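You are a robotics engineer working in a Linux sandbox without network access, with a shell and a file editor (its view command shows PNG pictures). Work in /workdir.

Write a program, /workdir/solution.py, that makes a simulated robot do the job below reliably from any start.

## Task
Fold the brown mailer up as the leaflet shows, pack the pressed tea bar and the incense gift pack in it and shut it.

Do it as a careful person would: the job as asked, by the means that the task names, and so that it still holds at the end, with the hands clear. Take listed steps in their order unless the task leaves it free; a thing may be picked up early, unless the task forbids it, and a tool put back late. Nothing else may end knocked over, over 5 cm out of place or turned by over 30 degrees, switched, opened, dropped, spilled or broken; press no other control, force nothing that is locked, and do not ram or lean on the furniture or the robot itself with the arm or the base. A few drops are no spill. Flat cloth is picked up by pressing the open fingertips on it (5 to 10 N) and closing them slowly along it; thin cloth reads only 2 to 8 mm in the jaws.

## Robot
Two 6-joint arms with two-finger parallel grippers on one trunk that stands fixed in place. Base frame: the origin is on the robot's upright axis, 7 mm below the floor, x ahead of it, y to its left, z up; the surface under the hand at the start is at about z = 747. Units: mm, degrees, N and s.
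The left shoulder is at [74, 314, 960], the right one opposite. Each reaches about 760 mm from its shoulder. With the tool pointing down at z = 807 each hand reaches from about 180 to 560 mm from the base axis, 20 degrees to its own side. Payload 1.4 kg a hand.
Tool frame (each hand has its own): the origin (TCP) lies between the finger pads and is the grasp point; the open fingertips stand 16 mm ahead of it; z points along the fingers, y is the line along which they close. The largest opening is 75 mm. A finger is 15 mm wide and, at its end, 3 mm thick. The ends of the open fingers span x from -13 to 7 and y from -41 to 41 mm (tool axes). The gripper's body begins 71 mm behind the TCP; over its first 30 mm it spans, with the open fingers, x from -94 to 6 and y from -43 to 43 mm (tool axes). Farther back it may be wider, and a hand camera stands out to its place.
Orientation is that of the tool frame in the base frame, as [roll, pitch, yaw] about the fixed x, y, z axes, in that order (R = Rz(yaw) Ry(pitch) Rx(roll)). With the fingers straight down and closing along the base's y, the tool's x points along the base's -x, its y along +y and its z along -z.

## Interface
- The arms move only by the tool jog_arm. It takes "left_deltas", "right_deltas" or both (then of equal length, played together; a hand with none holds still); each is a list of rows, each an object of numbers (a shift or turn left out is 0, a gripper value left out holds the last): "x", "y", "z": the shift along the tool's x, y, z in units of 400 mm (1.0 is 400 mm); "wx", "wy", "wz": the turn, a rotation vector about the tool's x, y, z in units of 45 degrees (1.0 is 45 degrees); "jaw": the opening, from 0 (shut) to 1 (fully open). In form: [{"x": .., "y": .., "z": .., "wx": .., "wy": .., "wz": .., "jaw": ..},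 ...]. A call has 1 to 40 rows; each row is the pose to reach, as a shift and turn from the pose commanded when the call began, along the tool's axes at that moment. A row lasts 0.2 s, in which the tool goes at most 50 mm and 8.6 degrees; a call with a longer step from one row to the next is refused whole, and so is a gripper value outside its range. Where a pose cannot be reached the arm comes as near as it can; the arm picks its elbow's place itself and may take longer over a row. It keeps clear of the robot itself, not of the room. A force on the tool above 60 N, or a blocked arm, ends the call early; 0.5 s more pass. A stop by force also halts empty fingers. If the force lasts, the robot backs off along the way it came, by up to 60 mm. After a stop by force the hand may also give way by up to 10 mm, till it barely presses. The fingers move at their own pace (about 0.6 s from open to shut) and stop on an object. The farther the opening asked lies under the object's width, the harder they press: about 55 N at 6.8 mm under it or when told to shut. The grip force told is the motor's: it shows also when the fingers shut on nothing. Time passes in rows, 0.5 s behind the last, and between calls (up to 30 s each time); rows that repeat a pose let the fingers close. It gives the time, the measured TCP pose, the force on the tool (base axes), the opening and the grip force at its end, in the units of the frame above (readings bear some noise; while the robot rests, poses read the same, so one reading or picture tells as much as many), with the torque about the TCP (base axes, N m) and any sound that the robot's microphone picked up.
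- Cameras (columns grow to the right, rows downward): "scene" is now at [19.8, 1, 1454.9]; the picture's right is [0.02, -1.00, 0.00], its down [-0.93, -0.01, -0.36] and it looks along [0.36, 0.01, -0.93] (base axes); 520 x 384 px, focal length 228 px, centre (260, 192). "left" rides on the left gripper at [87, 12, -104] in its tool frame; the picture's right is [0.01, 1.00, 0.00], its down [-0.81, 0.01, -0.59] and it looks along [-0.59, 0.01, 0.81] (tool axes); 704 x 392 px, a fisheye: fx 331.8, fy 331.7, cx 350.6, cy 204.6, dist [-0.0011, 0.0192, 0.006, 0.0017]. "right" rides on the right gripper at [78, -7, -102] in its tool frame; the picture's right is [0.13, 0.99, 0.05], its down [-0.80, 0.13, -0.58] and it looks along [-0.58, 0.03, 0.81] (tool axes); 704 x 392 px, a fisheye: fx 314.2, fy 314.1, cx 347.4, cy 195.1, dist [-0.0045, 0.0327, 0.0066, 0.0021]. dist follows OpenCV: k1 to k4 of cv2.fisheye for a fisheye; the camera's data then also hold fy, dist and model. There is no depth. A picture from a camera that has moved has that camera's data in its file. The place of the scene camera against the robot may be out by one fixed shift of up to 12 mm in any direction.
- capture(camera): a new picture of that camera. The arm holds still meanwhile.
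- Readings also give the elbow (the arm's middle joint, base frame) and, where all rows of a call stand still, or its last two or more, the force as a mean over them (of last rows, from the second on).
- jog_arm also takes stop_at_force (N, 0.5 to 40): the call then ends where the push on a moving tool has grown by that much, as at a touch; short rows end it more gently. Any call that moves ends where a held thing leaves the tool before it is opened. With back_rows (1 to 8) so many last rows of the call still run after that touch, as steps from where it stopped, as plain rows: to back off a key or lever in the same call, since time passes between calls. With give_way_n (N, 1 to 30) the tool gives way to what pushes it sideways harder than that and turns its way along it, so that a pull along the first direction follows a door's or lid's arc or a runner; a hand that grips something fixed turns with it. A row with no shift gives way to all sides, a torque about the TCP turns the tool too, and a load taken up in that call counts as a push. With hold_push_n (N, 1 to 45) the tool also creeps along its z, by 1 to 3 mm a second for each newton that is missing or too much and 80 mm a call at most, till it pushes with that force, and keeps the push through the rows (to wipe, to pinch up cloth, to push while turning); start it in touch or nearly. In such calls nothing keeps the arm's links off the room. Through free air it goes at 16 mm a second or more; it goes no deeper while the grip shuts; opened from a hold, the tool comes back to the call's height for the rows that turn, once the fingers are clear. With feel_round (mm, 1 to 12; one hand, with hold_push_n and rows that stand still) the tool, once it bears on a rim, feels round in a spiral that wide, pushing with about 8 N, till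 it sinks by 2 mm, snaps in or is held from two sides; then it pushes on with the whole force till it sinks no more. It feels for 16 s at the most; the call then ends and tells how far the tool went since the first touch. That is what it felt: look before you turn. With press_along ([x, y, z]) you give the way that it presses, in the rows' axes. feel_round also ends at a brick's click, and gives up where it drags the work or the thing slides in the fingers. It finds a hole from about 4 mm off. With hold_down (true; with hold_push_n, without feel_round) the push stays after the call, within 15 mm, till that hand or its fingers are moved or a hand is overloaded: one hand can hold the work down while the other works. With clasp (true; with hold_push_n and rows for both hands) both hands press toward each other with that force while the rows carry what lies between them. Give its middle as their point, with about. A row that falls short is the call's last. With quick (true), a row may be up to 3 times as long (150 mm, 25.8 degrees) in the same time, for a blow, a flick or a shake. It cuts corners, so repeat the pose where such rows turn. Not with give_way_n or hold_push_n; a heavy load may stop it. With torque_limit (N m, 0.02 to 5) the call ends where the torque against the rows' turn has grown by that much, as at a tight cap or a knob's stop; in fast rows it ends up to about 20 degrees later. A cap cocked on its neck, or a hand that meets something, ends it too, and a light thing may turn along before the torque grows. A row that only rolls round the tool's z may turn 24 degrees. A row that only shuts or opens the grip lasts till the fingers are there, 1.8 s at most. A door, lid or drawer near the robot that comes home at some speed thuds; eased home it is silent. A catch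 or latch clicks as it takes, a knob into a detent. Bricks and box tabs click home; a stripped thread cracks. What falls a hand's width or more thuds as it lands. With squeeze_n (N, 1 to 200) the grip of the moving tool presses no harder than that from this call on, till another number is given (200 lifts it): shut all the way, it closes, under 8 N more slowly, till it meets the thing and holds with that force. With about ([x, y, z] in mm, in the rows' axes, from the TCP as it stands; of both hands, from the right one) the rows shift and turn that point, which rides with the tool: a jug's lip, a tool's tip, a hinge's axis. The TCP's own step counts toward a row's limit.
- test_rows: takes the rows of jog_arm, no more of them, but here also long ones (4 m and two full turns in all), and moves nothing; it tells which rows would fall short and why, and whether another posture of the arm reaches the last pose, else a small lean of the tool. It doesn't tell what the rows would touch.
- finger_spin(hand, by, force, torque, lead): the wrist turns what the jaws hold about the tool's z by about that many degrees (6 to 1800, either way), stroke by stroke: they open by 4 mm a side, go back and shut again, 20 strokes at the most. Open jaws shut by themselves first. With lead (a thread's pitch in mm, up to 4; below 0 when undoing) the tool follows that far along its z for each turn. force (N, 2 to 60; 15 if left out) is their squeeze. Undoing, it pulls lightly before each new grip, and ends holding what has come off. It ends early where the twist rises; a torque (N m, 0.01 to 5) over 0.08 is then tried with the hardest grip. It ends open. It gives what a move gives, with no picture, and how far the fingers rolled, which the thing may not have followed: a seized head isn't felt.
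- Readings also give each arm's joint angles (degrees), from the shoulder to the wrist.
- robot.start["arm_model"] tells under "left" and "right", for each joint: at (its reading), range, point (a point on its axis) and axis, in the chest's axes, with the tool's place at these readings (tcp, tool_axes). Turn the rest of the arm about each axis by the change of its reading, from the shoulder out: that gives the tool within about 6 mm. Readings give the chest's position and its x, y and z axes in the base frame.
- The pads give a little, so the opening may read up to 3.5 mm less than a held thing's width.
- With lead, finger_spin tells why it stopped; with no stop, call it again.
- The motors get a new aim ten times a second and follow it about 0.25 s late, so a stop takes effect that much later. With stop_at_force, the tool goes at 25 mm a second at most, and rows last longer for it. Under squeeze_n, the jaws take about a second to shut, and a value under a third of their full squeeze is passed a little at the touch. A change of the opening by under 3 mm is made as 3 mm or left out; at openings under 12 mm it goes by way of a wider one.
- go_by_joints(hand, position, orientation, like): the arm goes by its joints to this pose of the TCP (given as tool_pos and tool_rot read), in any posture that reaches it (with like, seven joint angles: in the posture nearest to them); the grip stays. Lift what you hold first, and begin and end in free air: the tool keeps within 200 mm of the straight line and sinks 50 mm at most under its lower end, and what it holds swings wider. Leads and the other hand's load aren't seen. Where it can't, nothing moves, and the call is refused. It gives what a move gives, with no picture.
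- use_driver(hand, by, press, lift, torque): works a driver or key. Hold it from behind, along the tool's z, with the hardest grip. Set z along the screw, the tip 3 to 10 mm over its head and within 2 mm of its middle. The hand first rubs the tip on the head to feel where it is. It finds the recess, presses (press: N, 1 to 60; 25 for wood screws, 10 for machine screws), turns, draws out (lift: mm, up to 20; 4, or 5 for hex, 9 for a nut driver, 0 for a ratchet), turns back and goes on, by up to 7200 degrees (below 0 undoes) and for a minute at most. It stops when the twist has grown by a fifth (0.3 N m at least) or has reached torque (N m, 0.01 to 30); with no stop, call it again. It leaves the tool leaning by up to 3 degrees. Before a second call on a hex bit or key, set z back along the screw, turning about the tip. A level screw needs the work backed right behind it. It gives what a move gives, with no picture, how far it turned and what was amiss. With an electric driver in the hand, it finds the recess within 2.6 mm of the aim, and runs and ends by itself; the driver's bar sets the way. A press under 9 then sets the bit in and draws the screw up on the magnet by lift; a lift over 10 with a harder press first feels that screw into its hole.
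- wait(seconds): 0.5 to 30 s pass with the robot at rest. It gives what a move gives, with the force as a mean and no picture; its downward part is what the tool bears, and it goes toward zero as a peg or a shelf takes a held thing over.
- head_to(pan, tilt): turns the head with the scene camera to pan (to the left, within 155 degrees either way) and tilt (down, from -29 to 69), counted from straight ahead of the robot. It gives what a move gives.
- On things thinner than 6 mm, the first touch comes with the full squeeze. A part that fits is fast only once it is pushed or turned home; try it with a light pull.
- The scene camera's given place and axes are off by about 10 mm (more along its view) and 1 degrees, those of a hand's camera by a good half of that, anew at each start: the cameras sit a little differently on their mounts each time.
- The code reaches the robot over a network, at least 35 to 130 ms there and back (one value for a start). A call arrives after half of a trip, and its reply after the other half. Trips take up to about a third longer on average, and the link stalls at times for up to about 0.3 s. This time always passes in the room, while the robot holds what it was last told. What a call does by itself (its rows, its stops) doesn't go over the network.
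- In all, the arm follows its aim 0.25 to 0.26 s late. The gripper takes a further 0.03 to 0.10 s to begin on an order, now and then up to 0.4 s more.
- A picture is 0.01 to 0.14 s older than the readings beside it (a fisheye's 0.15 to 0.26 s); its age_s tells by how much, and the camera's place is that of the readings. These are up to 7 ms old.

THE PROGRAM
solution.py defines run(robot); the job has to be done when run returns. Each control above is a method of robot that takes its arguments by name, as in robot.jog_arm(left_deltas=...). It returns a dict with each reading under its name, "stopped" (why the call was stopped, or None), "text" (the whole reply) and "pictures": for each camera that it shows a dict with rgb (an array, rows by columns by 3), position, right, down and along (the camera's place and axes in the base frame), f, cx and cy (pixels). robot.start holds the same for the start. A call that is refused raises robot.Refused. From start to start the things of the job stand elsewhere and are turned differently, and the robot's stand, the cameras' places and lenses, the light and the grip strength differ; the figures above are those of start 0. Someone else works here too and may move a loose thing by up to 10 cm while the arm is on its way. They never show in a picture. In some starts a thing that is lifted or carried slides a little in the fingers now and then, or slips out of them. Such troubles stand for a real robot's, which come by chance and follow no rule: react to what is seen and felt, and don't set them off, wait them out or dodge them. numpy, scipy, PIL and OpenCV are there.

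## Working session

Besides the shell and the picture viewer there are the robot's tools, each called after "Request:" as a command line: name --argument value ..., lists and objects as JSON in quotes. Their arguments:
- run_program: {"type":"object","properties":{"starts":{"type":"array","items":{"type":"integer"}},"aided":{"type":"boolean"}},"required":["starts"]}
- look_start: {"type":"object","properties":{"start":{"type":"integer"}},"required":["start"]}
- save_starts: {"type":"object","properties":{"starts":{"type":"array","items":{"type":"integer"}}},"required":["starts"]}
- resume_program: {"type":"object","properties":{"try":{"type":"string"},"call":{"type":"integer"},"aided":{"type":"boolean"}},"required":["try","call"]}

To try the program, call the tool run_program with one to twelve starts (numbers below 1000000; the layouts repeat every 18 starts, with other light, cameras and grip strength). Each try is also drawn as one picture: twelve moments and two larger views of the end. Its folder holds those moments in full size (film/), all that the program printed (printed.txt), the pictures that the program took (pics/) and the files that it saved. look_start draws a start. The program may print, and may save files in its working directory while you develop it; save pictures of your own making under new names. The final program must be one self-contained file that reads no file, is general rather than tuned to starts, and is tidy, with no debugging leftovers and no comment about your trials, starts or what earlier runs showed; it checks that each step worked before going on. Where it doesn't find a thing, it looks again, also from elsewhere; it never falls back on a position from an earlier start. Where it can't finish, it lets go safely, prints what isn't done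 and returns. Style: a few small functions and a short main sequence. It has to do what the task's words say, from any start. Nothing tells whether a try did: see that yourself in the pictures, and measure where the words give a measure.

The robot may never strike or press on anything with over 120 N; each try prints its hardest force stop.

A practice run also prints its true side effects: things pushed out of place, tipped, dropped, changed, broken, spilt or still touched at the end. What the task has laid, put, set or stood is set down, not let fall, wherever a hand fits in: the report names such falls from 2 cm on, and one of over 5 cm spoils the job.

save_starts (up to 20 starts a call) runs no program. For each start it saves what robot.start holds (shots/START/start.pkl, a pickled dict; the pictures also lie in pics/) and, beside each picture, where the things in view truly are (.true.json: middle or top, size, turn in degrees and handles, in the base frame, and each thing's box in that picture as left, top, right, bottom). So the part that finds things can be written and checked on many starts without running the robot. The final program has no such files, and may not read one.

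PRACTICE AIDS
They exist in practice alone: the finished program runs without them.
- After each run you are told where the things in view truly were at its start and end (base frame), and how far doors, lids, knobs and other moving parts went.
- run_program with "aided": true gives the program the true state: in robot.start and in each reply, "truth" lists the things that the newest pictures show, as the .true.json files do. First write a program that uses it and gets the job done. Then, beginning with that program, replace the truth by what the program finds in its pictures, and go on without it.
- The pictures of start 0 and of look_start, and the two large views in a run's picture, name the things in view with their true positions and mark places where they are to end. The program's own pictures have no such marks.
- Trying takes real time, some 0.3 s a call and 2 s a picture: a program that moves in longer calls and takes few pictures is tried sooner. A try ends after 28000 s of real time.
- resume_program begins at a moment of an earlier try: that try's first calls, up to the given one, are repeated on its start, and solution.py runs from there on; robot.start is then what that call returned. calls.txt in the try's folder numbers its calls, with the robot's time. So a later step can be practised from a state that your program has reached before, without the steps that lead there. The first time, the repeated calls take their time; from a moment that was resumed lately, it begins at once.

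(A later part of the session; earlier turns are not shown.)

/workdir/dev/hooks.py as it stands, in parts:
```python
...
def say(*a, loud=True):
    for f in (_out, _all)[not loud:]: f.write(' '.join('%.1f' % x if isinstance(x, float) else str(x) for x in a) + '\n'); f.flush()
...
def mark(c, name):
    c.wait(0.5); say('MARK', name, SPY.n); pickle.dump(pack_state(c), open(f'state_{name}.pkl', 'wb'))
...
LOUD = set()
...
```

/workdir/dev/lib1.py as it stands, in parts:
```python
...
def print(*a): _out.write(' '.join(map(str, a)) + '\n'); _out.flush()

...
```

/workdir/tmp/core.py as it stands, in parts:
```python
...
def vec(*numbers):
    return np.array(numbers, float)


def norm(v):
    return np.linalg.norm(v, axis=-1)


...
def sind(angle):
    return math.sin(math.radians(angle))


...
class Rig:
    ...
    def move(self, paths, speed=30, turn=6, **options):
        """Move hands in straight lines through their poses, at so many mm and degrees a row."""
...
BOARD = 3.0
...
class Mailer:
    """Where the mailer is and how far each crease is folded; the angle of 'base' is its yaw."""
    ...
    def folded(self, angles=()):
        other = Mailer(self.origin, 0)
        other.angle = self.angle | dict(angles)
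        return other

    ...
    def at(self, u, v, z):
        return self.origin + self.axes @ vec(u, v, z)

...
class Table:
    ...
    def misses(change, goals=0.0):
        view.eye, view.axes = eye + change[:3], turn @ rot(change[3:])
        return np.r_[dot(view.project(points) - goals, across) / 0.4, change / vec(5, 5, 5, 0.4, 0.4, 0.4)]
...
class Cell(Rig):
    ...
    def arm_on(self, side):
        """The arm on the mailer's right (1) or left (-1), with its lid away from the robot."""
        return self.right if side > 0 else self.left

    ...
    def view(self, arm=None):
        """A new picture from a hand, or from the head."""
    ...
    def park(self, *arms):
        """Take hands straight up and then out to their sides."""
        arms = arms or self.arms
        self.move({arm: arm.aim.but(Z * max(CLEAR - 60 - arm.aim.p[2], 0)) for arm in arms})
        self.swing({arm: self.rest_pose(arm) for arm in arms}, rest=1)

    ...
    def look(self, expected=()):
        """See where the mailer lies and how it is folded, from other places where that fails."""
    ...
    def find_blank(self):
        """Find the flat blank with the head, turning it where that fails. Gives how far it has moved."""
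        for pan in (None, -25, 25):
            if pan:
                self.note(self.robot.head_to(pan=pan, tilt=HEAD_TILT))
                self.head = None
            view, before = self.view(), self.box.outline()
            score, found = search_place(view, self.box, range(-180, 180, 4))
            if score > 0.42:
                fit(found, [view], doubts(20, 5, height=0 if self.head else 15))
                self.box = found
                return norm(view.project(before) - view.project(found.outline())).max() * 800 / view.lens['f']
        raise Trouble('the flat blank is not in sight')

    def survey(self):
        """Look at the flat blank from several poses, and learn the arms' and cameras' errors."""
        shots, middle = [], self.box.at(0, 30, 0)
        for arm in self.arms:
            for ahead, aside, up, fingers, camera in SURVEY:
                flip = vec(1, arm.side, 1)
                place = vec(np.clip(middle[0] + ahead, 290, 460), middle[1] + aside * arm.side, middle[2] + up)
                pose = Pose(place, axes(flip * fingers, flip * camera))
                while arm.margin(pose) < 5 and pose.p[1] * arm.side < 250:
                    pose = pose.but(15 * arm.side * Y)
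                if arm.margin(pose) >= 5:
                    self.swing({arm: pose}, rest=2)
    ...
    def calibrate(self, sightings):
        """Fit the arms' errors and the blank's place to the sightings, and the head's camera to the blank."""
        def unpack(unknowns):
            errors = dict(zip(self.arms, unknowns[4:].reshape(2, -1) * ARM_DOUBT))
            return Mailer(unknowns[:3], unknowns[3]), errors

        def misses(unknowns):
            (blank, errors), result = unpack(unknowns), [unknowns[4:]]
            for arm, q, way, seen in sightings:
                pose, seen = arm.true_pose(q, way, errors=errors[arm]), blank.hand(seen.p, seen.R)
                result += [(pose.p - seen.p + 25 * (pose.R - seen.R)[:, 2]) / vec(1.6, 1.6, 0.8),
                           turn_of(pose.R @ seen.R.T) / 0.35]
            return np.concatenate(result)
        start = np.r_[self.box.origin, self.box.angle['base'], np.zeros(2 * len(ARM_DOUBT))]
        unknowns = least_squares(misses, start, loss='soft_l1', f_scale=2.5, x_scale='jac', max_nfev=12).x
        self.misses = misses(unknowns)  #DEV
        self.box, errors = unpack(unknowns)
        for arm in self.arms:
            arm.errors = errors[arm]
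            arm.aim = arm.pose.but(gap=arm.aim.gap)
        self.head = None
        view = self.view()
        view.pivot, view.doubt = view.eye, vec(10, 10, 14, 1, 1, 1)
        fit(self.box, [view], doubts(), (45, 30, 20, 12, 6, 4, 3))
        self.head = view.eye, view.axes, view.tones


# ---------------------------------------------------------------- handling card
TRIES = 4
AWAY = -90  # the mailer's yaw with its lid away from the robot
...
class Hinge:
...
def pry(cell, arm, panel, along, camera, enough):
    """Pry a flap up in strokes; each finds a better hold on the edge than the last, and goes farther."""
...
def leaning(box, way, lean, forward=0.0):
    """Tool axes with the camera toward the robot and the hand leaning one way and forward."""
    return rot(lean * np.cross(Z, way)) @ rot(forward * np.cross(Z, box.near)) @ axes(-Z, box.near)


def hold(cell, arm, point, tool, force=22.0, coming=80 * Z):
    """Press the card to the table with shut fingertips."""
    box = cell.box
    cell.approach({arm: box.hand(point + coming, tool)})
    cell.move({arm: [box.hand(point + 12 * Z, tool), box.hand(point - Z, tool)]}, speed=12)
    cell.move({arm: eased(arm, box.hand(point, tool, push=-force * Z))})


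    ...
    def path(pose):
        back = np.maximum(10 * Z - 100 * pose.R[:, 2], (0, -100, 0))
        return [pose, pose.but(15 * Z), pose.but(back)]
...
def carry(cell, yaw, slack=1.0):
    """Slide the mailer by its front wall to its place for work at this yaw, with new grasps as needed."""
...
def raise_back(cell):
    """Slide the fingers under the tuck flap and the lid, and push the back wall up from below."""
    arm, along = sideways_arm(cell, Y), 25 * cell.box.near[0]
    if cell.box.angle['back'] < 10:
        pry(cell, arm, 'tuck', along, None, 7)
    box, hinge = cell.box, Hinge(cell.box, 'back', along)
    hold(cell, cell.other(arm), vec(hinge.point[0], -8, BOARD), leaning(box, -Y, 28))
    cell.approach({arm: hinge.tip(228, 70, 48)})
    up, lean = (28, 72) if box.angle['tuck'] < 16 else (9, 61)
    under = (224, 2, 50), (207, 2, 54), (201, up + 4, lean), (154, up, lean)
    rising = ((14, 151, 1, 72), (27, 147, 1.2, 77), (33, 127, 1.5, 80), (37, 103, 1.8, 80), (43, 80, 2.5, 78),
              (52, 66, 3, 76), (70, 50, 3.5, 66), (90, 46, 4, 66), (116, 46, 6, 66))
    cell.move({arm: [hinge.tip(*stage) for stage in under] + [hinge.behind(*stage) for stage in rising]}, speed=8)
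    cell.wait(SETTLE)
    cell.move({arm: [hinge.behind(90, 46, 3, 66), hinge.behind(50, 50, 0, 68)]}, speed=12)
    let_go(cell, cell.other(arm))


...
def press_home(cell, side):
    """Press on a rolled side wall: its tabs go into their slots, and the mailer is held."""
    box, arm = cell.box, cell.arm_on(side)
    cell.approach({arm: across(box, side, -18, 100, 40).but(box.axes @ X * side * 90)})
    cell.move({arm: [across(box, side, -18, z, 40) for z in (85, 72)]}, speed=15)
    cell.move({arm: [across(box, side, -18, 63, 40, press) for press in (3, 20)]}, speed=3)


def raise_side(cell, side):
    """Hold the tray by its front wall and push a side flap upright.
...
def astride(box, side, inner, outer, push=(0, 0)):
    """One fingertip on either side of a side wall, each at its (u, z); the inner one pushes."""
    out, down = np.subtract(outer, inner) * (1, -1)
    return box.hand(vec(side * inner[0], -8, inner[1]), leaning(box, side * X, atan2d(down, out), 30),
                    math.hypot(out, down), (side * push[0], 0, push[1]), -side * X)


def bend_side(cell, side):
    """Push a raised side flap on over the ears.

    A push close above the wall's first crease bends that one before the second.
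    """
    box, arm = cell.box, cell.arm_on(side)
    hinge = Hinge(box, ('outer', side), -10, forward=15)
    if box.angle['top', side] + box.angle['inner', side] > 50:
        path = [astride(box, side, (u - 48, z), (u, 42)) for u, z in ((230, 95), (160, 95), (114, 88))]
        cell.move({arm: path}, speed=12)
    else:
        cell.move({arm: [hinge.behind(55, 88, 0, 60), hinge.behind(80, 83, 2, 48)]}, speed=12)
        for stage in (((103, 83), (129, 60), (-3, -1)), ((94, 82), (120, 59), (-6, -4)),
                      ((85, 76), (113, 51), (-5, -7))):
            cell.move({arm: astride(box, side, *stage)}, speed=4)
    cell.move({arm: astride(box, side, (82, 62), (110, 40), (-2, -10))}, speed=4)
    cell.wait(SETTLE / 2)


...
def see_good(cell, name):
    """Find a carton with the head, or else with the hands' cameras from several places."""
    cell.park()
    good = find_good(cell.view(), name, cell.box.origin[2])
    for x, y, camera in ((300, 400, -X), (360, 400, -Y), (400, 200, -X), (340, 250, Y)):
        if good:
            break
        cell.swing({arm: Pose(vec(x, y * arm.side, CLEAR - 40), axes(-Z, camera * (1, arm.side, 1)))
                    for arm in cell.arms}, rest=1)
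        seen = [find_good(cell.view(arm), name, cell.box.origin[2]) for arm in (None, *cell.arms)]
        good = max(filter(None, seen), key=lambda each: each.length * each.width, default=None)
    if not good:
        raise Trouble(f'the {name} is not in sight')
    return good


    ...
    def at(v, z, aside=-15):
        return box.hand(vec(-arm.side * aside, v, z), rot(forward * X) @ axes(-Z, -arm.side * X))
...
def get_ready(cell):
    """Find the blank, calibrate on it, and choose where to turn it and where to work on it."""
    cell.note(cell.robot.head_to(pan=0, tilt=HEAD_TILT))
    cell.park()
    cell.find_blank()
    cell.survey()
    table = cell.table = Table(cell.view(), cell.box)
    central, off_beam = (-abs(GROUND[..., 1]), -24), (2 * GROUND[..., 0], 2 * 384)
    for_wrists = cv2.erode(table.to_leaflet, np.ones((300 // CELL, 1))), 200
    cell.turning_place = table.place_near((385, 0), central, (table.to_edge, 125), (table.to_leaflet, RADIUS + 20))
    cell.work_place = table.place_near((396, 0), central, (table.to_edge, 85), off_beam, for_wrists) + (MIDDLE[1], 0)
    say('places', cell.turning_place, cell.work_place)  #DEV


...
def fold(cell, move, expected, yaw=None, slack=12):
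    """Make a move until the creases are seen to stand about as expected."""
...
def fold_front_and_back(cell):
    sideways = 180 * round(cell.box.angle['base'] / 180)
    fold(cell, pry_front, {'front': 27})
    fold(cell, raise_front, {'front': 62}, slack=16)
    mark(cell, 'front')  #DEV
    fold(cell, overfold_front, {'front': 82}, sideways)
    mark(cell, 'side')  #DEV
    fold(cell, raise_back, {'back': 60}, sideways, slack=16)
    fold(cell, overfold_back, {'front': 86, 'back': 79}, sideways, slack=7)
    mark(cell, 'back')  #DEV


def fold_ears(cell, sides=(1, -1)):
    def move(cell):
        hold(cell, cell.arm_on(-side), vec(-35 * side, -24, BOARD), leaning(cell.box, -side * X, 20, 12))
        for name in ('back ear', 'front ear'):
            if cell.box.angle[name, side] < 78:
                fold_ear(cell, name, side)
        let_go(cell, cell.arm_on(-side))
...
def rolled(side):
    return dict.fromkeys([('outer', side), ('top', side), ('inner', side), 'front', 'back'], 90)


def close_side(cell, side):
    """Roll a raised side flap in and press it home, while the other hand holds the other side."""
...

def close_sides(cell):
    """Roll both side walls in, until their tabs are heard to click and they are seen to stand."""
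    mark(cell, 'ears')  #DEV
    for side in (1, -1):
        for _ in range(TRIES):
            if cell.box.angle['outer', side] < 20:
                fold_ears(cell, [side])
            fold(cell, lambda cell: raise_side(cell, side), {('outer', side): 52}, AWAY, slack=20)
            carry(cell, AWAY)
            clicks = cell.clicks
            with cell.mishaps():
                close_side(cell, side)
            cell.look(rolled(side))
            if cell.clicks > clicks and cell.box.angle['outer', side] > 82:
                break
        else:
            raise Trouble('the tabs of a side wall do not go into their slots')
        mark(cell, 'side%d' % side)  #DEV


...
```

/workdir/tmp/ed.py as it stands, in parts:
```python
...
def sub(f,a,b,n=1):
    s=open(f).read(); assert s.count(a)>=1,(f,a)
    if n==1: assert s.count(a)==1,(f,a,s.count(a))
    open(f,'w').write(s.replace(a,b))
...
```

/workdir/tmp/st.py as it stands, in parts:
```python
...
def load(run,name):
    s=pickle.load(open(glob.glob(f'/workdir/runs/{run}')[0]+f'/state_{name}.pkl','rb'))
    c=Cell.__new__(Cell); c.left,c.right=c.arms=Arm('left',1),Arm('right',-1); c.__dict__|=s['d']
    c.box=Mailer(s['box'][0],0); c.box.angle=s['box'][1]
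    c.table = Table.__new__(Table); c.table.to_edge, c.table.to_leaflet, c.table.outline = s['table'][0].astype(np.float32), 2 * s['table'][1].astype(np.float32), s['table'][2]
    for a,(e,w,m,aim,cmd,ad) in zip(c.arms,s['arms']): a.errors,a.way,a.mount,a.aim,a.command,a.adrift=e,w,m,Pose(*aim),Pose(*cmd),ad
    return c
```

```bash
cd /workdir && cat tmp/st.py; for d in runs/05[5-6]_* runs/06[69]_* runs/07[06]_*; do python3 - $d <<'E'
import sys,re,pickle
import numpy as np
np.set_printoptions(precision=1,suppress=True)
d=sys.argv[1]
try: L=open(d+'/all.txt').read().split('\n')
except: sys.exit()
o={'l':[],'r':[]}
for l in L:
    m=re.match(r'\d+ ([lr])\[\s*(\S+)\s+(\S+)\s+(\S+?)\s*\] F\[\s*(\S+)\s+(\S+)\s+(\S+?)\] g0.0/\d+ \|',l)
    if m and 15<float(m[7])<30 and float(m[4])<15: o[m[1]].append(float(m[4]))
cal=[l for l in L if l.startswith('cal')]
try:
    s=pickle.load(open(d+'/state_cal.pkl','rb')); mounts=[a[2][0] for a in s['arms']]
except Exception as e: mounts=e
print(d[5:],'L',o['l'][:4],'R',o['r'][:4],re.sub(' +',' ',cal[0][:24]) if cal else '',*mounts)
E
done
```

```text
import pickle,glob,sys,numpy as np
sys.path.insert(0,'/workdir/tmp')
exec(open('/workdir/tmp/core.py').read())
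np.set_printoptions(precision=1,suppress=True,linewidth=200)
say=print
def load(run,name):
    s=pickle.load(open(glob.glob(f'/workdir/runs/{run}')[0]+f'/state_{name}.pkl','rb'))
    c=Cell.__new__(Cell); c.left,c.right=c.arms=Arm('left',1),Arm('right',-1); c.__dict__|=s['d']
    c.box=Mailer(s['box'][0],0); c.box.angle=s['box'][1]
    c.table = Table.__new__(Table); c.table.to_edge, c.table.to_leaflet, c.table.outline = s['table'][0].astype(np.float32), 2 * s['table'][1].astype(np.float32), s['table'][2]
    for a,(e,w,m,aim,cmd,ad) in zip(c.arms,s['arms']): a.errors,a.way,a.mount,a.aim,a.command,a.adrift=e,w,m,Pose(*aim),Pose(*cmd),ad
    return c
055_start0 L [-2.1, -1.6, 0.5] R [0.6, 0.9] cal [ 0.5 0.7 -4.9] [16 [  80.9   11.5 -113.9] [  80.1   -5.  -118.5]
055_start11 L [-2.3, -1.1] R [-2.1, -2.3, -1.0, -0.6] cal [ 4.1 -1.8 -1.9] [13 [  75.2    3.4 -110.6] [  79.9   -3.4 -116.5]
055_start3 L [] R [] cal [-5.8 -1. -2.1] [16 [  84.8    0.9 -123.3] [  80.1   -9.9 -125.2]
055_start4 L [-0.6, -0.8, 0.7] R [-0.7, -0.8] cal [ 1.9 -1.1 -3.6] [16 [  78.2   18.1 -112.7] [  91.9  -12.1 -119.3]
055_start6 L [-1.2, -0.8] R [-2.5, -1.3, 0.5] cal [ 6.8 -2.2 -1.5] [14 [  74.1   -1.6 -112.3] [  77.6  -18.  -113.3]
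055_start8 L [1.0, 1.9] R [-2.0, -0.9, 0.0] cal [ 8.8 -1.4 -3.4] [16 [  88.    11.6 -111.9] [  85.4   -4.7 -114.8]
056_start1 L [-2.7, -0.2, 1.8] R [-0.3, -0.6] cal [ 2.8 0.9 -4.2] [16 [  75.4   11.7 -113.1] [  66.6   -5.6 -109.9]
056_start11 L [-6.5, -2.2, 0.0] R [-1.7, -0.2] cal [ 4.6 -1.9 -2.3] [13 [  75.2    3.5 -110.5] [  80.    -3.3 -116.4]
056_start15 L [2.1, 2.3, 2.2, 2.1] R [] cal [-9.7 -0.8 -2.5] [16 [  79.6    7.9 -120.1] [  78.2   -0.9 -112.9]
056_start2 L [-1.7, -1.6] R [-3.0, -2.4, -0.8] cal [-1.3 4. 1.6] [14 [  77.9   12.7 -116.4] [  81.6   -9.6 -109.7]
056_start3 L [-0.4, 1.1] R [1.1, -2.7, -1.4] cal [-6.2 -1.1 -2.1] [16 [  84.9    1.  -123.2] [  80.1   -9.9 -125.3]
056_start5 L [0.2, 0.9] R [-6.3, -1.9, -0.3] cal [ 3.3 -3.5 -3. ] [14 [  90.9    4.4 -124.8] [  87.6   -4.4 -110.8]
066_start25 L [-5.4, -2.3, -0.1] R [-2.2, -1.9] cal [-2.7 0.3 -1.5] [14 [  77.5    7.5 -119.9] [  88.6    3.  -124.5]
066_start27 L [0.5, -0.2] R [-2.3, -1.4, -0.3] cal [-1.1 -3.4 -1.6] [14 [  73.6    6.9 -111.2] [  86.4   -4.5 -112.3]
066_start30 L [] R [] cal [-3.1 -0.8 2.7] [14 [  77.8   12.  -120.2] [  87.   -10.4 -117.3]
066_start31 L [0.4, 0.1] R [-7.0, -1.9, -0.5] cal [-1.5 3. -4.3] [14 [  83.4    1.7 -115.6] [  72.3   -0.  -111.7]
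066_start32 L [-2.1, -0.7] R [0.9, 2.7, 4.4] cal [ 4.8 0.8 -3.5] [15 [  86.9    4.1 -126. ] [  86.2  -10.6 -117.8]
066_start34 L [-5.5, -2.2] R [-1.7] cal [-1.5 -0.7 2. ] [12 [  82.8    5.9 -111.9] [  85.1  -11.1 -106. ]
069_start30 L [-8.7, -6.2, -4.6] R [1.0, 1.0, 1.8] cal [-3. -0.7 2.9] [14 [  77.7   12.1 -120.2] [  86.9  -10.4 -117.3]
069_start33 L [-6.9, -3.8, -1.5] R [-0.5, -1.0] cal [-9.4 0. -2.7] [16 [  80.4    5.  -118.9] [  78.2  -16.1 -115. ]
069_start34 L [-3.5, -6.4, -2.5, -0.3] R [-1.5, -1.1] cal [-1.5 -0.6 2.1] [12 [  82.8    6.  -111.9] [  85.   -11.2 -106. ]
069_start48 L [-10.1, -6.7, -3.6] R [1.5, 2.1] cal [-1.7 -0.7 3.4] [14 [  77.6    7.5 -120.1] [  73.8   -8.2 -114.6]
069_start51 L [-6.1, -3.3, -0.7] R [-0.5, -1.3] cal [-8.8 -0.2 -4.2] [16 [  90.9    9.4 -121.4] [  84.3   -6.5 -116.4]
069_start52 L [-5.5, -6.2, -2.2, 0.6] R [-1.8, -0.5] cal [-1.7 -0.7 0.8] [12 [  90.1    3.7 -126. ] [  74.9   -5.2 -122.2]
070_start36 L [-1.7, 0.2] R [-2.2, -0.4, 0.1] cal [ 0.5 0.7 -2.7] [16 [  87.4    5.9 -118.8] [  78.2  -13.9 -112.2]
070_start37 L [-4.1, -1.9, 0.2] R [-1.7, -1.6] cal [2.9 1.4 2.7] [14] [ [  78.4   15.  -106.7] [  79.3   -7.1 -115.5]
070_start38 L [-1.4, -1.3, -0.6] R [-3.0, -1.8, 0.0] cal [-0. 4.3 1. ] [14 [  90.7    6.3 -125.2] [  89.    -5.9 -113.3]
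070_start39 L [0.9, 1.8, 1.4] R [-3.2, -1.4, -0.5] cal [-6. -0.4 -4.7] [16 [  81.2    6.3 -116.7] [  81.3   -8.5 -122.8]
070_start40 L [-1.3, -1.2, 0.7] R [-1.3, -1.3, -0.7] cal [ 3.9 -2. -0.5] [14 [  81.2    6.  -122.8] [  76.5   -3.3 -113.2]
070_start41 L [-0.1, 0.0] R [-5.7, -2.0, 0.2] cal [ 2.6 -3.8 -2.2] [14 [  72.8    5.1 -110.6] [  84.7  -11.9 -121.3]
070_start42 L [-2.9, -0.1, 1.0] R [-0.6, 1.0] cal [ 5.9 -2.2 -4.6] [14 [  90.5   19.1 -126.3] [  65.7  -11.6 -108.7]
070_start43 L [-5.5, -2.3, -0.6] R [-1.9, -1.8] cal [-5.3 0.7 -1.7] [16 [  83.2    3.2 -115.8] [  71.5  -11.7 -121.6]
070_start44 L [2.5, 3.0] R [-2.0, 0.0, 0.5] cal [ 9.4 -0.3 -6.6] [16 [  84.3    7.3 -126.5] [  72.1   -9.2 -114. ]
070_start45 L [-0.7, -0.8] R [-3.0, -1.7, 0.3] cal [-2.6 -3.2 -0.3] [16 [  76.9   10.8 -111.5] [  78.5   -5.2 -111.9]
076_start102 L [-5.5, -7.4, -5.2] R [1.2, 1.3, 0.5, 2.3] cal [-4.2 -0.9 5.8] 14  [  81.3   15.6 -117.8] [  80.     0.8 -121.3]
076_start107 L [-3.0, -0.9] R [-5.8, -2.0, -1.4] cal [-7.8 -1. -2.3] 14  [  81.     3.9 -115. ] [  86.3  -12.6 -123.5]
```

```bash
cd /workdir && for d in runs/05[5-6]_* runs/06[69]_* runs/07[06]_*; do python3 - $d <<'E'
import sys,re,pickle
d=sys.argv[1]
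try: a=pickle.load(open(d+'/state_ears.pkl','rb')); s=pickle.load(open(d+'/state_side1.pkl','rb'))
except: sys.exit()
K=[('front ear',1),('back ear',1),('front ear',-1),('back ear',-1)]
f=lambda A,K:' '.join('%3.0f'%A[k] for k in K)
print(d[5:].ljust(13),'ears',f(a['A'],K+['front','back']),'| after side1 true',f(s['A'],K[2:]),'seen',f(s['box'][1],K[2:]))
E
done
```

```text
055_start0    ears  91  83  90  83  77  65 | after side1 true  90  82 seen  99  82
055_start11   ears  87  85  90  85  77  67 | after side1 true  80  70 seen  95  82
055_start4    ears  87  89  90  86  76  71 | after side1 true  84  81 seen  97  85
055_start6    ears  90  86  88  84  75  67 | after side1 true  88  84 seen  98  82
055_start8    ears  89  85  91  86  76  68 | after side1 true  88  84 seen  95  84
056_start1    ears  90  85  89  88  77  69 | after side1 true  86  88 seen  90  86
056_start11   ears  88  85  89  83  77  64 | after side1 true  72  67 seen  94  82
056_start2    ears  90  83  88  85  77  63 | after side1 true  88  85 seen  91  85
056_start3    ears  88  86  90  85  78  69 | after side1 true  80  76 seen  91  82
056_start5    ears  88  85  92  84  76  64 | after side1 true  80  69 seen  96  80
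066_start25   ears  87  88  89  85  74  70 | after side1 true  89  85 seen  97  84
066_start27   ears  88  87  90  86  79  68 | after side1 true  86  84 seen  97  84
066_start31   ears  89  83  92  85  76  68 | after side1 true  88  71 seen  97  82
066_start32   ears  90  86  93  90  77  68 | after side1 true  92  89 seen  96  87
069_start30   ears  89  82  90  85  74  66 | after side1 true  90  85 seen  96  84
069_start33   ears  89  85  90  85  79  66 | after side1 true  85  80 seen  96  84
069_start34   ears  88  86  90  85  77  66 | after side1 true  84  79 seen  97  85
069_start48   ears  89  82  88  84  74  64 | after side1 true  88  84 seen  89  83
069_start51   ears  86  84  89  87  78  68 | after side1 true  85  84 seen  95  85
069_start52   ears  87  83  88  84  76  64 | after side1 true  83  79 seen  88  82
070_start36   ears  89  83  91  83  77  63 | after side1 true  84  76 seen  98  79
070_start37   ears  89  84  90  83  75  63 | after side1 true  86  80 seen  96  81
070_start38   ears  89  85  88  84  77  67 | after side1 true  88  84 seen  96  82
070_start39   ears  91  86  93  88  80  71 | after side1 true  83  72 seen  92  87
070_start40   ears  90  85  92  85  75  64 | after side1 true  78  69 seen  95  81
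070_start41   ears  87  85  90  85  78  63 | after side1 true  90  85 seen  96  85
070_start42   ears  88  86  90  85  77  68 | after side1 true  90  85 seen  91  84
070_start43   ears  90  86  90  83  78  68 | after side1 true  90  82 seen  90  82
070_start44   ears  88  88  90  87  78  69 | after side1 true  90  87 seen  92  87
070_start45   ears  90  84  90  83  80  63 | after side1 true  90  80 seen  96  81
076_start102  ears  90  81  89  82  74  64 | after side1 true  73  66 seen  95  79
076_start107  ears  90  85  89  85  78  66 | after side1 true  83  79 seen  92  83
```

```bash
cd /workdir && grep -n "" runs/075_start107/calls.txt | awk -F: '{print $2}' | awk '$2>940 && $2<1345' | awk '{printf "%s:%s:%s ", $1, int($2), substr($4,1,1)}'; echo; ls runs/075_start107/pics/*.png | sed 's/.*\///;s/.png//' | tail -75 | tr '\n' ' '; cat runs/075_start107/pics/$(ls runs/075_start107/pics | tail -2 | head -1)
```

```text
415:943:j 416:945:j 417:945:c 418:947:j 419:949:j 420:950:j 421:952:j 422:954:j 423:958:j 424:958:c 425:958:c 426:958:c 427:962:j 428:964:j 429:964:c 430:966:j 431:968:j 432:970:j 433:971:j 434:973:j 435:977:j 436:977:c 437:977:c 438:977:c 439:982:j 440:983:j 441:984:c 442:985:j 443:987:j 444:989:j 445:991:j 446:992:j 447:996:j 448:996:c 449:996:c 450:997:c 451:1001:j 452:1001:c 453:1003:j 454:1005:j 455:1006:j 456:1008:j 457:1014:j 458:1014:c 459:1014:c 460:1015:c 461:1019:j 462:1021:j 463:1021:c 464:1025:j 465:1025:c 466:1026:j 467:1028:j 468:1030:j 469:1033:j 470:1042:w 471:1044:j 472:1048:j 473:1050:j 474:1054:j 475:1054:c 476:1055:c 477:1055:c 478:1059:j 479:1061:j 480:1061:c 481:1065:j 482:1065:c 483:1066:j 484:1068:j 485:1070:j 486:1073:j 487:1082:w 488:1084:j 489:1089:j 490:1090:j 491:1095:j 492:1095:c 493:1095:c 494:1095:c 495:1099:j 496:1101:j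 497:1101:c 498:1105:j 499:1105:c 500:1106:j 501:1108:j 502:1110:j 503:1113:j 504:1122:w 505:1124:j 506:1129:j 507:1131:j 508:1135:j 509:1135:c 510:1135:c 511:1135:c 512:1140:j 513:1140:c 514:1146:j 515:1147:c 516:1149:j 517:1151:j 518:1151:c 519:1151:c 520:1155:j 521:1157:j 522:1165:w 523:1166:j 524:1167:j 525:1169:j 526:1170:j 527:1170:j 528:1173:j 529:1175:j 530:1177:j 531:1178:j 532:1181:j 533:1182:j 534:1184:j 535:1186:j 536:1189:j 537:1190:j 538:1192:j 539:1199:j 540:1199:c 541:1199:c 542:1199:c 543:1203:j 544:1203:c 545:1210:j 546:1210:c 547:1213:j 548:1214:j 549:1215:c 550:1215:c 551:1218:j 552:1220:j 553:1228:w 554:1229:j 555:1230:j 556:1231:j 557:1233:j 558:1235:j 559:1237:j 560:1239:j 561:1242:j 562:1243:j 563:1246:j 564:1247:j 565:1249:j 566:1251:j 567:1253:j 568:1255:j 569:1256:j 570:1263:j 571:1263:c 572:1263:c 573:1263:c 574:1268:j 575:1268:c 576:1275:j 577:1275:c 578:1277:j 579:1279:j 580:1279:c 581:1280:c 582:1284:j 583:1285:j 584:1293:w 585:1295:j 586:1296:j 587:1297:j 588:1298:j 589:1299:j 590:1302:j 591:1303:j 592:1306:j 593:1307:j 594:1310:j 595:1311:j 596:1313:j 597:1315:j 598:1317:j 599:1319:j 600:1321:j 601:1327:j 602:1328:c 603:1328:c 604:1328:c 605:1330:j 606:1332:j 607:1334:j 608:1336:j 609:1337:j 610:1340:j 
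341_scene 351_scene 363_scene 364_left 365_right 368_scene 370_scene 380_scene 381_left 382_right 384_scene 386_scene 394_scene 395_right 421_scene 427_scene 428_left 429_right 432_scene 434_scene 444_scene 445_left 446_right 449_scene 456_scene 457_left 458_right 461_scene 468_scene 469_left 470_right 473_scene 480_scene 481_left 482_right 484_scene 490_scene 491_left 492_right 495_scene 497_scene 507_scene 508_left 509_right 512_scene 514_scene 524_scene 525_left 526_right 529_scene 531_scene 541_scene 542_left 543_right 545_scene 547_scene 550_scene 551_left 572_scene 573_left 574_right 576_scene 578_scene 581_scene 582_left 603_scene 604_left 605_right 607_scene 609_scene 612_scene 613_left 634_scene 635_left 636_right {"position": [446.7, -403.9, 971.0], "right": [-0.9815, -0.1414, -0.1294], "down": [-0.1889, 0.6007, 0.7769], "along": [-0.0322, 0.7869, -0.6163], "f": 340.4, "cx": 355.0, "cy": 200.7, "fy": 340.3, "dist": [-0.037, 0.0107, 0.0064, 0.0023], "model": "fisheye", "age_s": 0.241}
```

```bash
cd /workdir && python3 - <<'E'
from PIL import Image
d='runs/075_start107/pics/'
names=['428_left','445_left','491_left','542_left','573_left','635_left']
W=Image.new('RGB',(3*440,2*392))
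for i,n in enumerate(names):
    im=Image.open(d+n+'.png'); W.paste(im.crop((0,0,440,392)),(i%3*440,i//3*392))
W.save('tmp/a.png')
E
```

```text
(no output)
```

View /workdir/tmp/a.png

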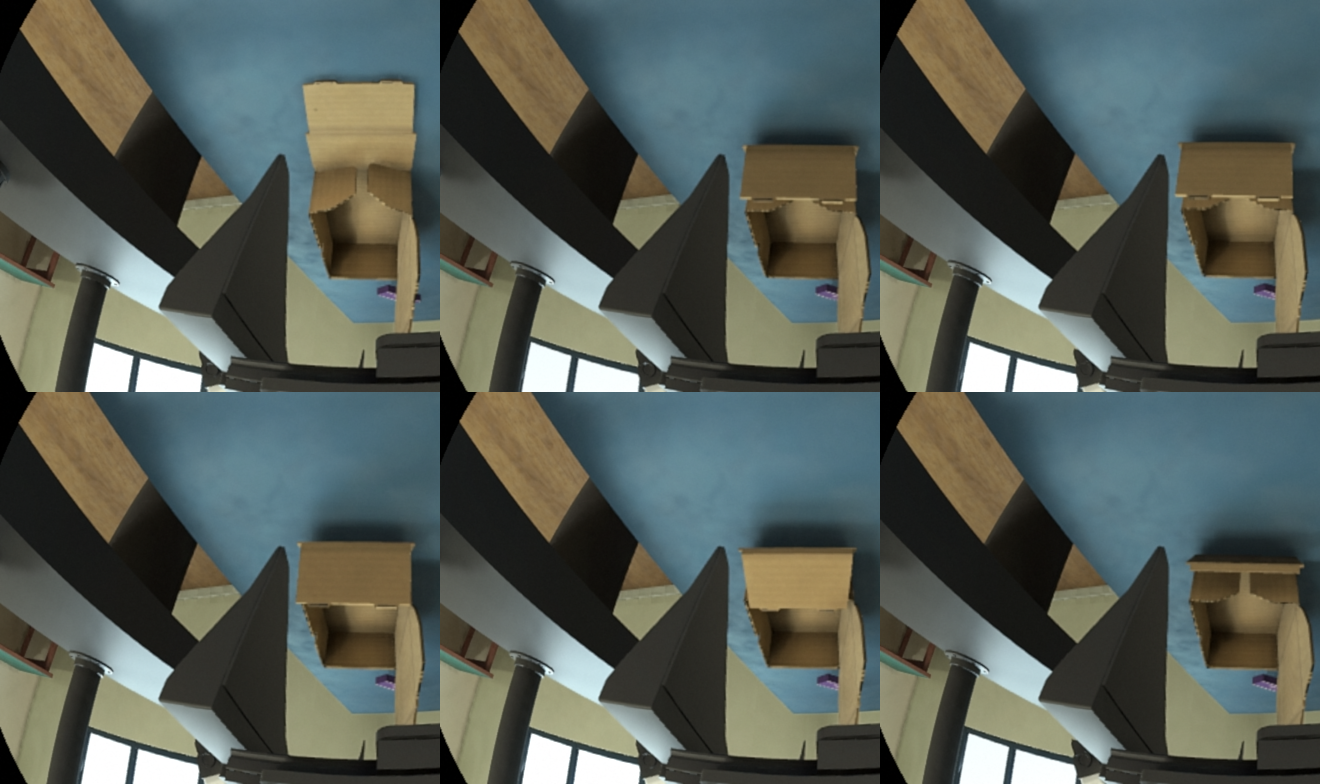

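```bash
cd /workdir && cat tmp/ed.py && python3 - <<'E'
import sys; sys.path.insert(0,'tmp')
from ed import *
sub(M,"pry(cell, arm, 'tuck', along, None, 7)","pry(cell, arm, 'tuck', along, None, 14)")
sub(M,"""    up, lean = (28, 72) if box.angle['tuck'] < 16 else (9, 61)
    under = (224, 2, 50), (207, 2, 54), (201, up + 4, lean), (154, up, lean)
""","""    under = (224, 2, 50), (207, 2, 54), (201, 13, 61), (154, 9, 61)
""")
sub(M,"""        path = [astride(box, side, (u - 48, z), (u, 42)) for u, z in ((230, 95), (160, 95), (114, 88))]
        cell.move({arm: path}, speed=12)
""","""        stages = ((188, 86), (230, 26)), ((93, 88), (135, 28)), ((66, 88), (114, 42))
        cell.move({arm: [astride(box, side, *stage) for stage in stages]}, speed=12)
""")
sub(J,"""    sideways = 180 * round(cell.box.angle['base'] / 180)
    fold(cell, pry_front""","""    sideways, surveyed = 180 * round(cell.box.angle['base'] / 180), cell.box.origin
    fold(cell, pry_front""")
sub(J,"""    mark(cell, 'front')  #DEV
""","""    mark(cell, 'front')  #DEV
    carry(cell, sideways)
    if norm(cell.box.origin - surveyed) > 120:
        cell.survey()
""")
sub(J,"""    cell.park()
    cell.find_blank()
    cell.survey()
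""","""    cell.survey()
""")
sub(C,'''        """Look at the flat blank from several poses, and learn the arms' and cameras' errors."""
        shots, middle = [], self.box.at(0, 30, 0)
''','''        """Look at the blank from several poses, and learn the arms' and cameras' errors around it."""
        self.park()
        self.find_blank()
        shots, middle = [], self.box.at(0, 30, 30 * sind(self.box.angle['front']))
''')
sub(C,"""            return Mailer(unknowns[:3], unknowns[3]), errors""","""            return Mailer(unknowns[:3], 0).folded(self.box.angle | {'base': unknowns[3]}), errors""")
sub(C,'"""Find the flat blank with the head,','"""Find the blank with the head,')
sub(C,"the flat blank is not in sight","the blank is not in sight")
sub(C,"""        self.head = view.eye, view.axes, view.tones
""","""        self.head = view.eye, view.axes, view.tones
        say('calibrated', len(sightings), np.sqrt((self.misses[22:].reshape(-1, 6) ** 2).mean(0)), self.left.errors, self.right.errors)  #DEV
""")
sub(J,'''def close_sides(cell):
    """Roll both side walls in, until their tabs are heard to click and they are seen to stand."""
    mark(cell, 'ears')  #DEV
    for side in (1, -1):
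        for _ in range(TRIES):
            if cell.box.angle['outer', side] < 20:
                fold_ears(cell, [side])
            fold(cell, lambda cell: raise_side(cell, side), {('outer', side): 52}, AWAY, slack=20)
''','''def close_sides(cell):
    """Roll both side walls in, until their tabs are heard to click and they are seen to stand.

    Ears that a hand or the side flap has borne on may stand open and block the flap: they are folded anew.
    """
    def lift(cell):
        if side in disturbed and cell.box.angle['outer', side] < 20:
            cell.box = cell.box.folded({('back ear', side): 65, ('front ear', side): 65})
            fold_ears(cell, [side])
        disturbed.add(side)
        raise_side(cell, side)
    mark(cell, 'ears')  #DEV
    disturbed = {-1}
    for side in (1, -1):
        for _ in range(TRIES):
            fold(cell, lift, {('outer', side): 52}, AWAY, slack=20)
''')
E
cat > dev/t20.py <<'E'
def trial(c):
    LOUD.update(['fold_ear','bend_side'])
    side=-1
    c.box = c.box.folded({('back ear', side): 65, ('front ear', side): 65})
    fold_ears(c,[side])
    fold(c, lambda c: raise_side(c, side), {('outer', side): 52}, AWAY, slack=20)
    mark(c,'raised')
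    carry(c, AWAY); close_side(c, side); c.look(rolled(side))
E
./mk t20 076_start102 side1
```

```text
V='src/4_vision.py'; C='src/5_cell.py'; M='src/6_moves.py'; G='src/7_goods.py'; J='src/8_job.py'; A='src/2_arm.py'; B='src/3_mailer.py'; H='dev/hooks.py'
def sub(f,a,b,n=1):
    s=open(f).read(); assert s.count(a)>=1,(f,a)
    if n==1: assert s.count(a)==1,(f,a,s.count(a))
    open(f,'w').write(s.replace(a,b))
def between(f,a,b,new):
    s=open(f).read(); i=s.index(a); j=s.index(b,i+1) if b else len(s)
    open(f,'w').write(s[:i]+new+s[j:])
resume 076_start102 472
```

Request:
resume_program --try "076_start102" --call 472 --aided true

```text
start 102: the program ran to its end; ended at 1285 s after 104 calls; force stops 0; side effects: none; picture: runs/077_start102/film.png
truly, at the start (base frame, mm): brown mailer middle [407.0, -257.0, 749.0], turned 19.0 degrees; pressed tea bar middle [368.0, -503.0, 757.0], turned 9.0 degrees; brown mailer inside top [406.0, -253.0, 751.0], turned 19.0 degrees; incense gift pack middle [320.0, 243.0, 756.0], turned 13.0 degrees; brown mailer left outer wall middle [286.0, -297.0, 749.0], turned to -0.0 degrees (shut 90.0, open 0.0); brown mailer left wall top middle [255.0, -308.0, 749.0], turned to 0.0 degrees (shut 90.0, open 0.0); brown mailer left inner wall middle [224.0, -318.0, 749.0], turned to 0.0 degrees (shut 90.0, open 0.0); brown mailer left back ear middle [269.0, -217.0, 749.0], turned to 0.0 degrees (shut 90.0, open 0.0); brown mailer left front ear middle [321.0, -372.0, 749.0], turned to -0.0 degrees (shut 90.0, open 0.0); brown mailer left lid wing middle [252.0, -134.0, 749.0], turned to 0.0 degrees (shut 90.0, open 0.0); brown mailer back wall middle [381.0, -177.0, 749.0], turned to -0.0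 degrees (shut 90.0, open 0.0); brown mailer front wall middle [434.0, -335.0, 749.0], turned to 0.0 degrees (shut 90.0, open 0.0); brown mailer lid middle [355.0, -100.0, 749.0], turned to -0.0 degrees (shut 90.0, open 0.0); brown mailer right back ear middle [494.0, -141.0, 749.0], turned to 0.0 degrees (shut 90.0, open 0.0); brown mailer tuck flap middle [330.0, -26.0, 749.0], turned to -0.0 degrees (shut 90.0, open 0.0); brown mailer right outer wall middle [529.0, -216.0, 749.0], turned to -0.0 degrees (shut 90.0, open 0.0)
truly, at the end (base frame, mm): brown mailer middle [396.0, 2.0, 749.0], turned -90.0 degrees; pressed tea bar middle [446.0, -504.0, 757.0], turned 0.0 degrees; brown mailer inside top [400.0, 2.0, 751.0], turned -90.0 degrees; incense gift pack middle [401.0, 369.0, 756.0], turned -8.0 degrees; brown mailer left lid wing middle [453.0, 111.0, 861.0], turned to -1.1 degrees (shut 90.0, open 0.0); brown mailer right lid wing middle [452.0, -106.0, 861.0], turned to -1.2 degrees (shut 90.0, open 0.0); brown mailer left wall top middle [396.0, 98.0, 808.0], turned to 91.6 degrees (shut 90.0, open 0.0); brown mailer right wall top middle [396.0, -93.0, 808.0], turned to 90.8 degrees (shut 90.0, open 0.0); brown mailer left outer wall middle [396.0, 101.0, 779.0], turned to 89.5 degrees (shut 90.0, open 0.0); brown mailer right outer wall middle [396.0, -96.0, 779.0], turned to 89.5 degrees (shut 90.0, open 0.0); brown mailer left inner wall middle [396.0, 94.0, 779.0], turned to 87.7 degrees (shut 90.0, open 0.0); brown mailer right inner wall middle [396.0, -89.0, 779.0], turned to 88.5 degrees (shut 90.0, open 0.0); brown mailer tuck flap middle [445.0, 2.0, 938.0], turned to 18.7 degrees (shut 90.0, open 0.0); brown mailer lid middle [452.0,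 2.0, 861.0], turned to -0.5 degrees (shut 90.0, open 0.0); brown mailer back wall middle [451.0, 2.0, 779.0], turned to 89.4 degrees (shut 90.0, open 0.0); brown mailer front wall middle [342.0, 2.0, 779.0], turned to 89.4 degrees (shut 90.0, open 0.0)
truly, parts that move: brown mailer left outer wall turns from 90 (shut) to 0 (open) degrees: -0 at the start, -0 to 90.5 on the way, 89.5 at the end; brown mailer left wall top turns from 90 (shut) to 0 (open) degrees: 0 at the start, 0 to 99.3 on the way, 91.6 at the end; brown mailer left inner wall turns from 90 (shut) to 0 (open) degrees: 0 at the start, 0 to 108 on the way, 87.7 at the end; brown mailer left back ear turns from 90 (shut) to 0 (open) degrees: 0 at the start, 0 to 141.8 on the way, 89.5 at the end; brown mailer left front ear turns from 90 (shut) to 0 (open) degrees: -0 at the start, -5 to 149.7 on the way, 89.5 at the end; brown mailer left lid wing turns from 90 (shut) to 0 (open) degrees: 0 at the start, -9.6 to 0.2 on the way, -1.1 at the end; brown mailer back wall turns from 90 (shut) to 0 (open) degrees: -0 at the start, -0 to 129.5 on the way, 89.4 at the end; brown mailer front wall turns from 90 (shut) to 0 (open) degrees: 0 at the start, 0 to 138.1 on the way, 89.4 at the end
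```

```bash
cd /workdir && ./oo 077_start102 | cut -c1-150
cat > dev/t21.py <<'E'
def trial(c):
    LOUD.update(['raise_side','bend_side','roll_side'])
    raise_side(c,-1); c.look({('outer',-1):52})
    src = __import__('inspect')
    def lift(cell):
        if cell.box.angle['outer', side] < 20:
            cell.box = cell.box.folded({('back ear', side): 65, ('front ear', side): 65})
            fold_ears(cell, [side])
        raise_side(cell, side)
    side=-1
    fold(c, lift, {('outer', side): 52}, AWAY, slack=20)
    mark(c,'raised')
    carry(c, AWAY); close_side(c, side); c.look(rolled(side))
E
./mk t21 076_start102 side1
```

```text
Tue Jan 5 03:24:10 UTC 2027
#### /workdir/runs/077_start102
477 r[20.7 -8.1 19.3] F[1 0 3] g0.0/40 | Lid=0 M(390, -6, 759, -93, 11) the right forearm leant on something, up to 5 N
478 r[37.3 -12.7 1.2] F[-3 1 15] g0.0/40 | B=85 Lid=-5 M(388, -10, 749, -92, 0) the right forearm leant on something, up to 7 N
479 l[-200.5 -14.2 79.4] F[-1 2 -1] g0.0/44 |
480 l[-157.1 -11.2 60.5] F[0 1 1] g0.0/45 |
482 l[-137.8 32.2 28.2] F[0 -2 1] g0.0/44 |
483 l[-131.1 39.4 27.3] F[0 -2 1] g0.0/44 |
484 l[-117.2 19.7 28.8] F[0 1 -2] g0.0/45 | Lbe=68
485 l[-96.8 14.4 27.5] F[0 1 0] g0.0/45 | Lbe=96
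486 l[-81.1 18.4 19.5] F[-2 0 2] g0.0/44 | Lbe=120 Lw=-1
487 l[-76.6 34.1 17. ] F[-3 -2 3] g0.0/44 | Lbe=142 Lw=-10 M(389, -11, 749, -93, 0)
488 |
489 l[-170.4 6.3 36.1] F[0 1 0] g0.0/44 | Lbe=84
490 l[-202.2 8.2 77.7] F[0 -2 -1] g0.0/45 | Lw=-1
491 l[-156.2 11.7 56.9] F[-1 1 0] g0.0/44 |
493 l[-135.9 -32. 26.7] F[-1 1 -1] g0.0/45 |
494 l[-130.8 -37.8 28.3] F[1 -3 1] g0.0/44 |
495 l[-117.1 -22.3 27.9] F[0 0 1] g0.0/44 |
496 l[-95.9 -19.4 22.9] F[0 1 -1] g0.0/44 | Lfe=94
497 l[-80.6 -22.5 18.2] F[-1 0 1] g0.0/45 | Lfe=125
498 l[-69.9 -30.8 11.8] F[-1 -1 1] g0.0/44 | Lfe=150
499 |
500 l[-169. -6.9 35.5] F[1 0 -1] g0.0/45 | Lfe=90
 look 506 p3 (915, [0, 0, 0]) [380.4 -16.8] -85 err [-4.6 0.2] -0.2 | F=91 B=88 Tk=19 Rfe=90 Rbe=89 Ro=90 Rt=91 Ri=89 Lfe=90 Lbe=84
carry left [-25, -1] 2
 look 519 p7 (815, [0, 0, 0]) [395.4 2.8] -89 err [-4.6 0.8] -0.4 Li=5 |
> raise_side -1 @519  look 536 p12 (663, [0, 0, 0]) [391.9 -1.1] -91 err [-4.1 -0.1] 0.2 | F=88 Lo=50
> press_home 1 @539  glance 230 [-0.2 0.3 0. ] -90.9 ('F', 87, 88) ('B', 87, 88)
> bend_side -1 @545 546 l[-111.4 -9.7 87.6] F[0 0 -2] g0.0/42 | Lo=84 Lbe=89
547 l[-112.1 -12.4 72.9] F[-1 3 -3] g34.2/0 | Li=5.7 Lt=7.5 Lo=90 Lbe=90
548 l[-103.6 -15.6 66.2] F[-4 -2 2] g34.2/0 | Lt=21.9 Li=11.3
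549 l[-96.8 -15.5 57.9] F[-2 1 6] g37.4/1 | Lt=45.8
550 l[-98.6 -16.6 42.8] F[-3 0 10] g34.9/2 | Lt=91.6 Lo=83 Li=15.5 Lbe=89
551 |
> roll_side -1 @551 > sink_tabs -1 @558 560 l[-98.4 -3.9 22.2] F[-1 0 11] g12.8/36 | Li=93.0 Lt=87.5 heard: click, click
> press_home -1 @566  look 576 p21 (814, [0, 0, 0]) [391.8 2.8] -90 err [-4.2 0.8] -0.2 Li=11 | F=89 B=89 Lbe=90 Lo=90 Lt=92 Li=88
END 576 | true F=89 B=89 Tk=19 Rfe=90 Rbe=90 Ro=90 Rt=91 Ri=88 Lfe=90 Lbe=90 Lo=90 Lt=92 Li=88
resume 076_start102 472
```

```bash
cd /workdir && python3 - <<'E'
import sys; sys.path.insert(0,'tmp')
from ed import *
sub(J,"""        hold(cell, cell.arm_on(-side), vec(-35 * side, -24, BOARD), leaning(cell.box, -side * X, 20, 12))
""","""        if cell.box.angle['outer', -side] > 82:
            press_home(cell, -side)
        else:
            hold(cell, cell.arm_on(-side), vec(-35 * side, -24, BOARD), leaning(cell.box, -side * X, 20, 12))
""")
E
./mk t21 076_start102 side1
```

```text
resume 076_start102 472
```

Request:
resume_program --try "076_start102" --call 472 --aided true

```text
start 102: the program ran to its end; ended at 1678 s after 266 calls; force stops 0; side effects: none; picture: runs/078_start102/film.png
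truly, at the start (base frame, mm): brown mailer middle [407.0, -257.0, 749.0], turned 19.0 degrees; pressed tea bar middle [368.0, -503.0, 757.0], turned 9.0 degrees; brown mailer inside top [406.0, -253.0, 751.0], turned 19.0 degrees; incense gift pack middle [320.0, 243.0, 756.0], turned 13.0 degrees; brown mailer left outer wall middle [286.0, -297.0, 749.0], turned to -0.0 degrees (shut 90.0, open 0.0); brown mailer left wall top middle [255.0, -308.0, 749.0], turned to 0.0 degrees (shut 90.0, open 0.0); brown mailer left inner wall middle [224.0, -318.0, 749.0], turned to 0.0 degrees (shut 90.0, open 0.0); brown mailer left back ear middle [269.0, -217.0, 749.0], turned to 0.0 degrees (shut 90.0, open 0.0); brown mailer left front ear middle [321.0, -372.0, 749.0], turned to -0.0 degrees (shut 90.0, open 0.0); brown mailer left lid wing middle [252.0, -134.0, 749.0], turned to 0.0 degrees (shut 90.0, open 0.0); brown mailer back wall middle [381.0, -177.0, 749.0], turned to -0.0 degrees (shut 90.0, open 0.0); brown mailer front wall middle [434.0, -335.0, 749.0], turned to 0.0 degrees (shut 90.0, open 0.0); brown mailer lid middle [355.0, -100.0, 749.0], turned to -0.0 degrees (shut 90.0, open 0.0); brown mailer right back ear middle [494.0, -141.0, 749.0], turned to 0.0 degrees (shut 90.0, open 0.0); brown mailer tuck flap middle [330.0, -26.0, 749.0], turned to -0.0 degrees (shut 90.0, open 0.0); brown mailer right outer wall middle [529.0, -216.0, 749.0], turned to -0.0 degrees (shut 90.0, open 0.0)
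truly, at the end (base frame, mm): brown mailer middle [399.0, 58.0, 749.0], turned -104.0 degrees; pressed tea bar middle [446.0, -504.0, 757.0], turned 0.0 degrees; brown mailer inside top [403.0, 57.0, 751.0], turned -104.0 degrees; incense gift pack middle [401.0, 369.0, 756.0], turned -8.0 degrees; brown mailer left inner wall middle [443.0, 239.0, 774.0], turned to -1.6 degrees (shut 90.0, open 0.0); brown mailer left lid wing middle [480.0, 150.0, 861.0], turned to -0.4 degrees (shut 90.0, open 0.0); brown mailer left wall top middle [437.0, 214.0, 754.0], turned to 36.2 degrees (shut 90.0, open 0.0); brown mailer right lid wing middle [429.0, -61.0, 861.0], turned to -1.2 degrees (shut 90.0, open 0.0); brown mailer left outer wall middle [429.0, 182.0, 751.0], turned to 2.5 degrees (shut 90.0, open 0.0); brown mailer left front ear middle [391.0, 155.0, 778.0], turned to 96.1 degrees (shut 90.0, open 0.0); brown mailer left back ear middle [452.0, 146.0, 778.0], turned to 81.9 degrees (shut 90.0, open 0.0); brown mailer right wall top middle [377.0, -35.0, 808.0], turned to 91.0 degrees (shut 90.0, open 0.0); brown mailer right outer wall middle [376.0, -38.0, 779.0], turned to 89.5 degrees (shut 90.0, open 0.0); brown mailer right inner wall middle [378.0, -31.0, 779.0], turned to 88.3 degrees (shut 90.0, open 0.0); brown mailer tuck flap middle [447.0, 46.0, 938.0], turned to 19.2 degrees (shut 90.0, open 0.0); brown mailer right front ear middle [347.0, -27.0, 778.0], turned to 89.5 degrees (shut 90.0, open 0.0)
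truly, parts that move: brown mailer left outer wall turns from 90 (shut) to 0 (open) degrees: -0 at the start, -0 to 9 on the way, 2.5 at the end; brown mailer left wall top turns from 90 (shut) to 0 (open) degrees: 0 at the start, 0 to 48.8 on the way, 36.2 at the end; brown mailer left inner wall turns from 90 (shut) to 0 (open) degrees: 0 at the start, -1.6 to 4.3 on the way, -1.6 at the end; brown mailer left back ear turns from 90 (shut) to 0 (open) degrees: 0 at the start, 0 to 137.8 on the way, 81.9 at the end; brown mailer left front ear turns from 90 (shut) to 0 (open) degrees: -0 at the start, -0 to 160.6 on the way, 96.1 at the end; brown mailer left lid wing turns from 90 (shut) to 0 (open) degrees: 0 at the start, -11 to 0.2 on the way, -0.4 at the end; brown mailer back wall turns from 90 (shut) to 0 (open) degrees: -0 at the start, -0 to 89.1 on the way, 88.7 at the end; brown mailer front wall turns from 90 (shut) to 0 (open) degrees: 0 at the start, 0 to 90.9 on the way, 89.1 at the end
```

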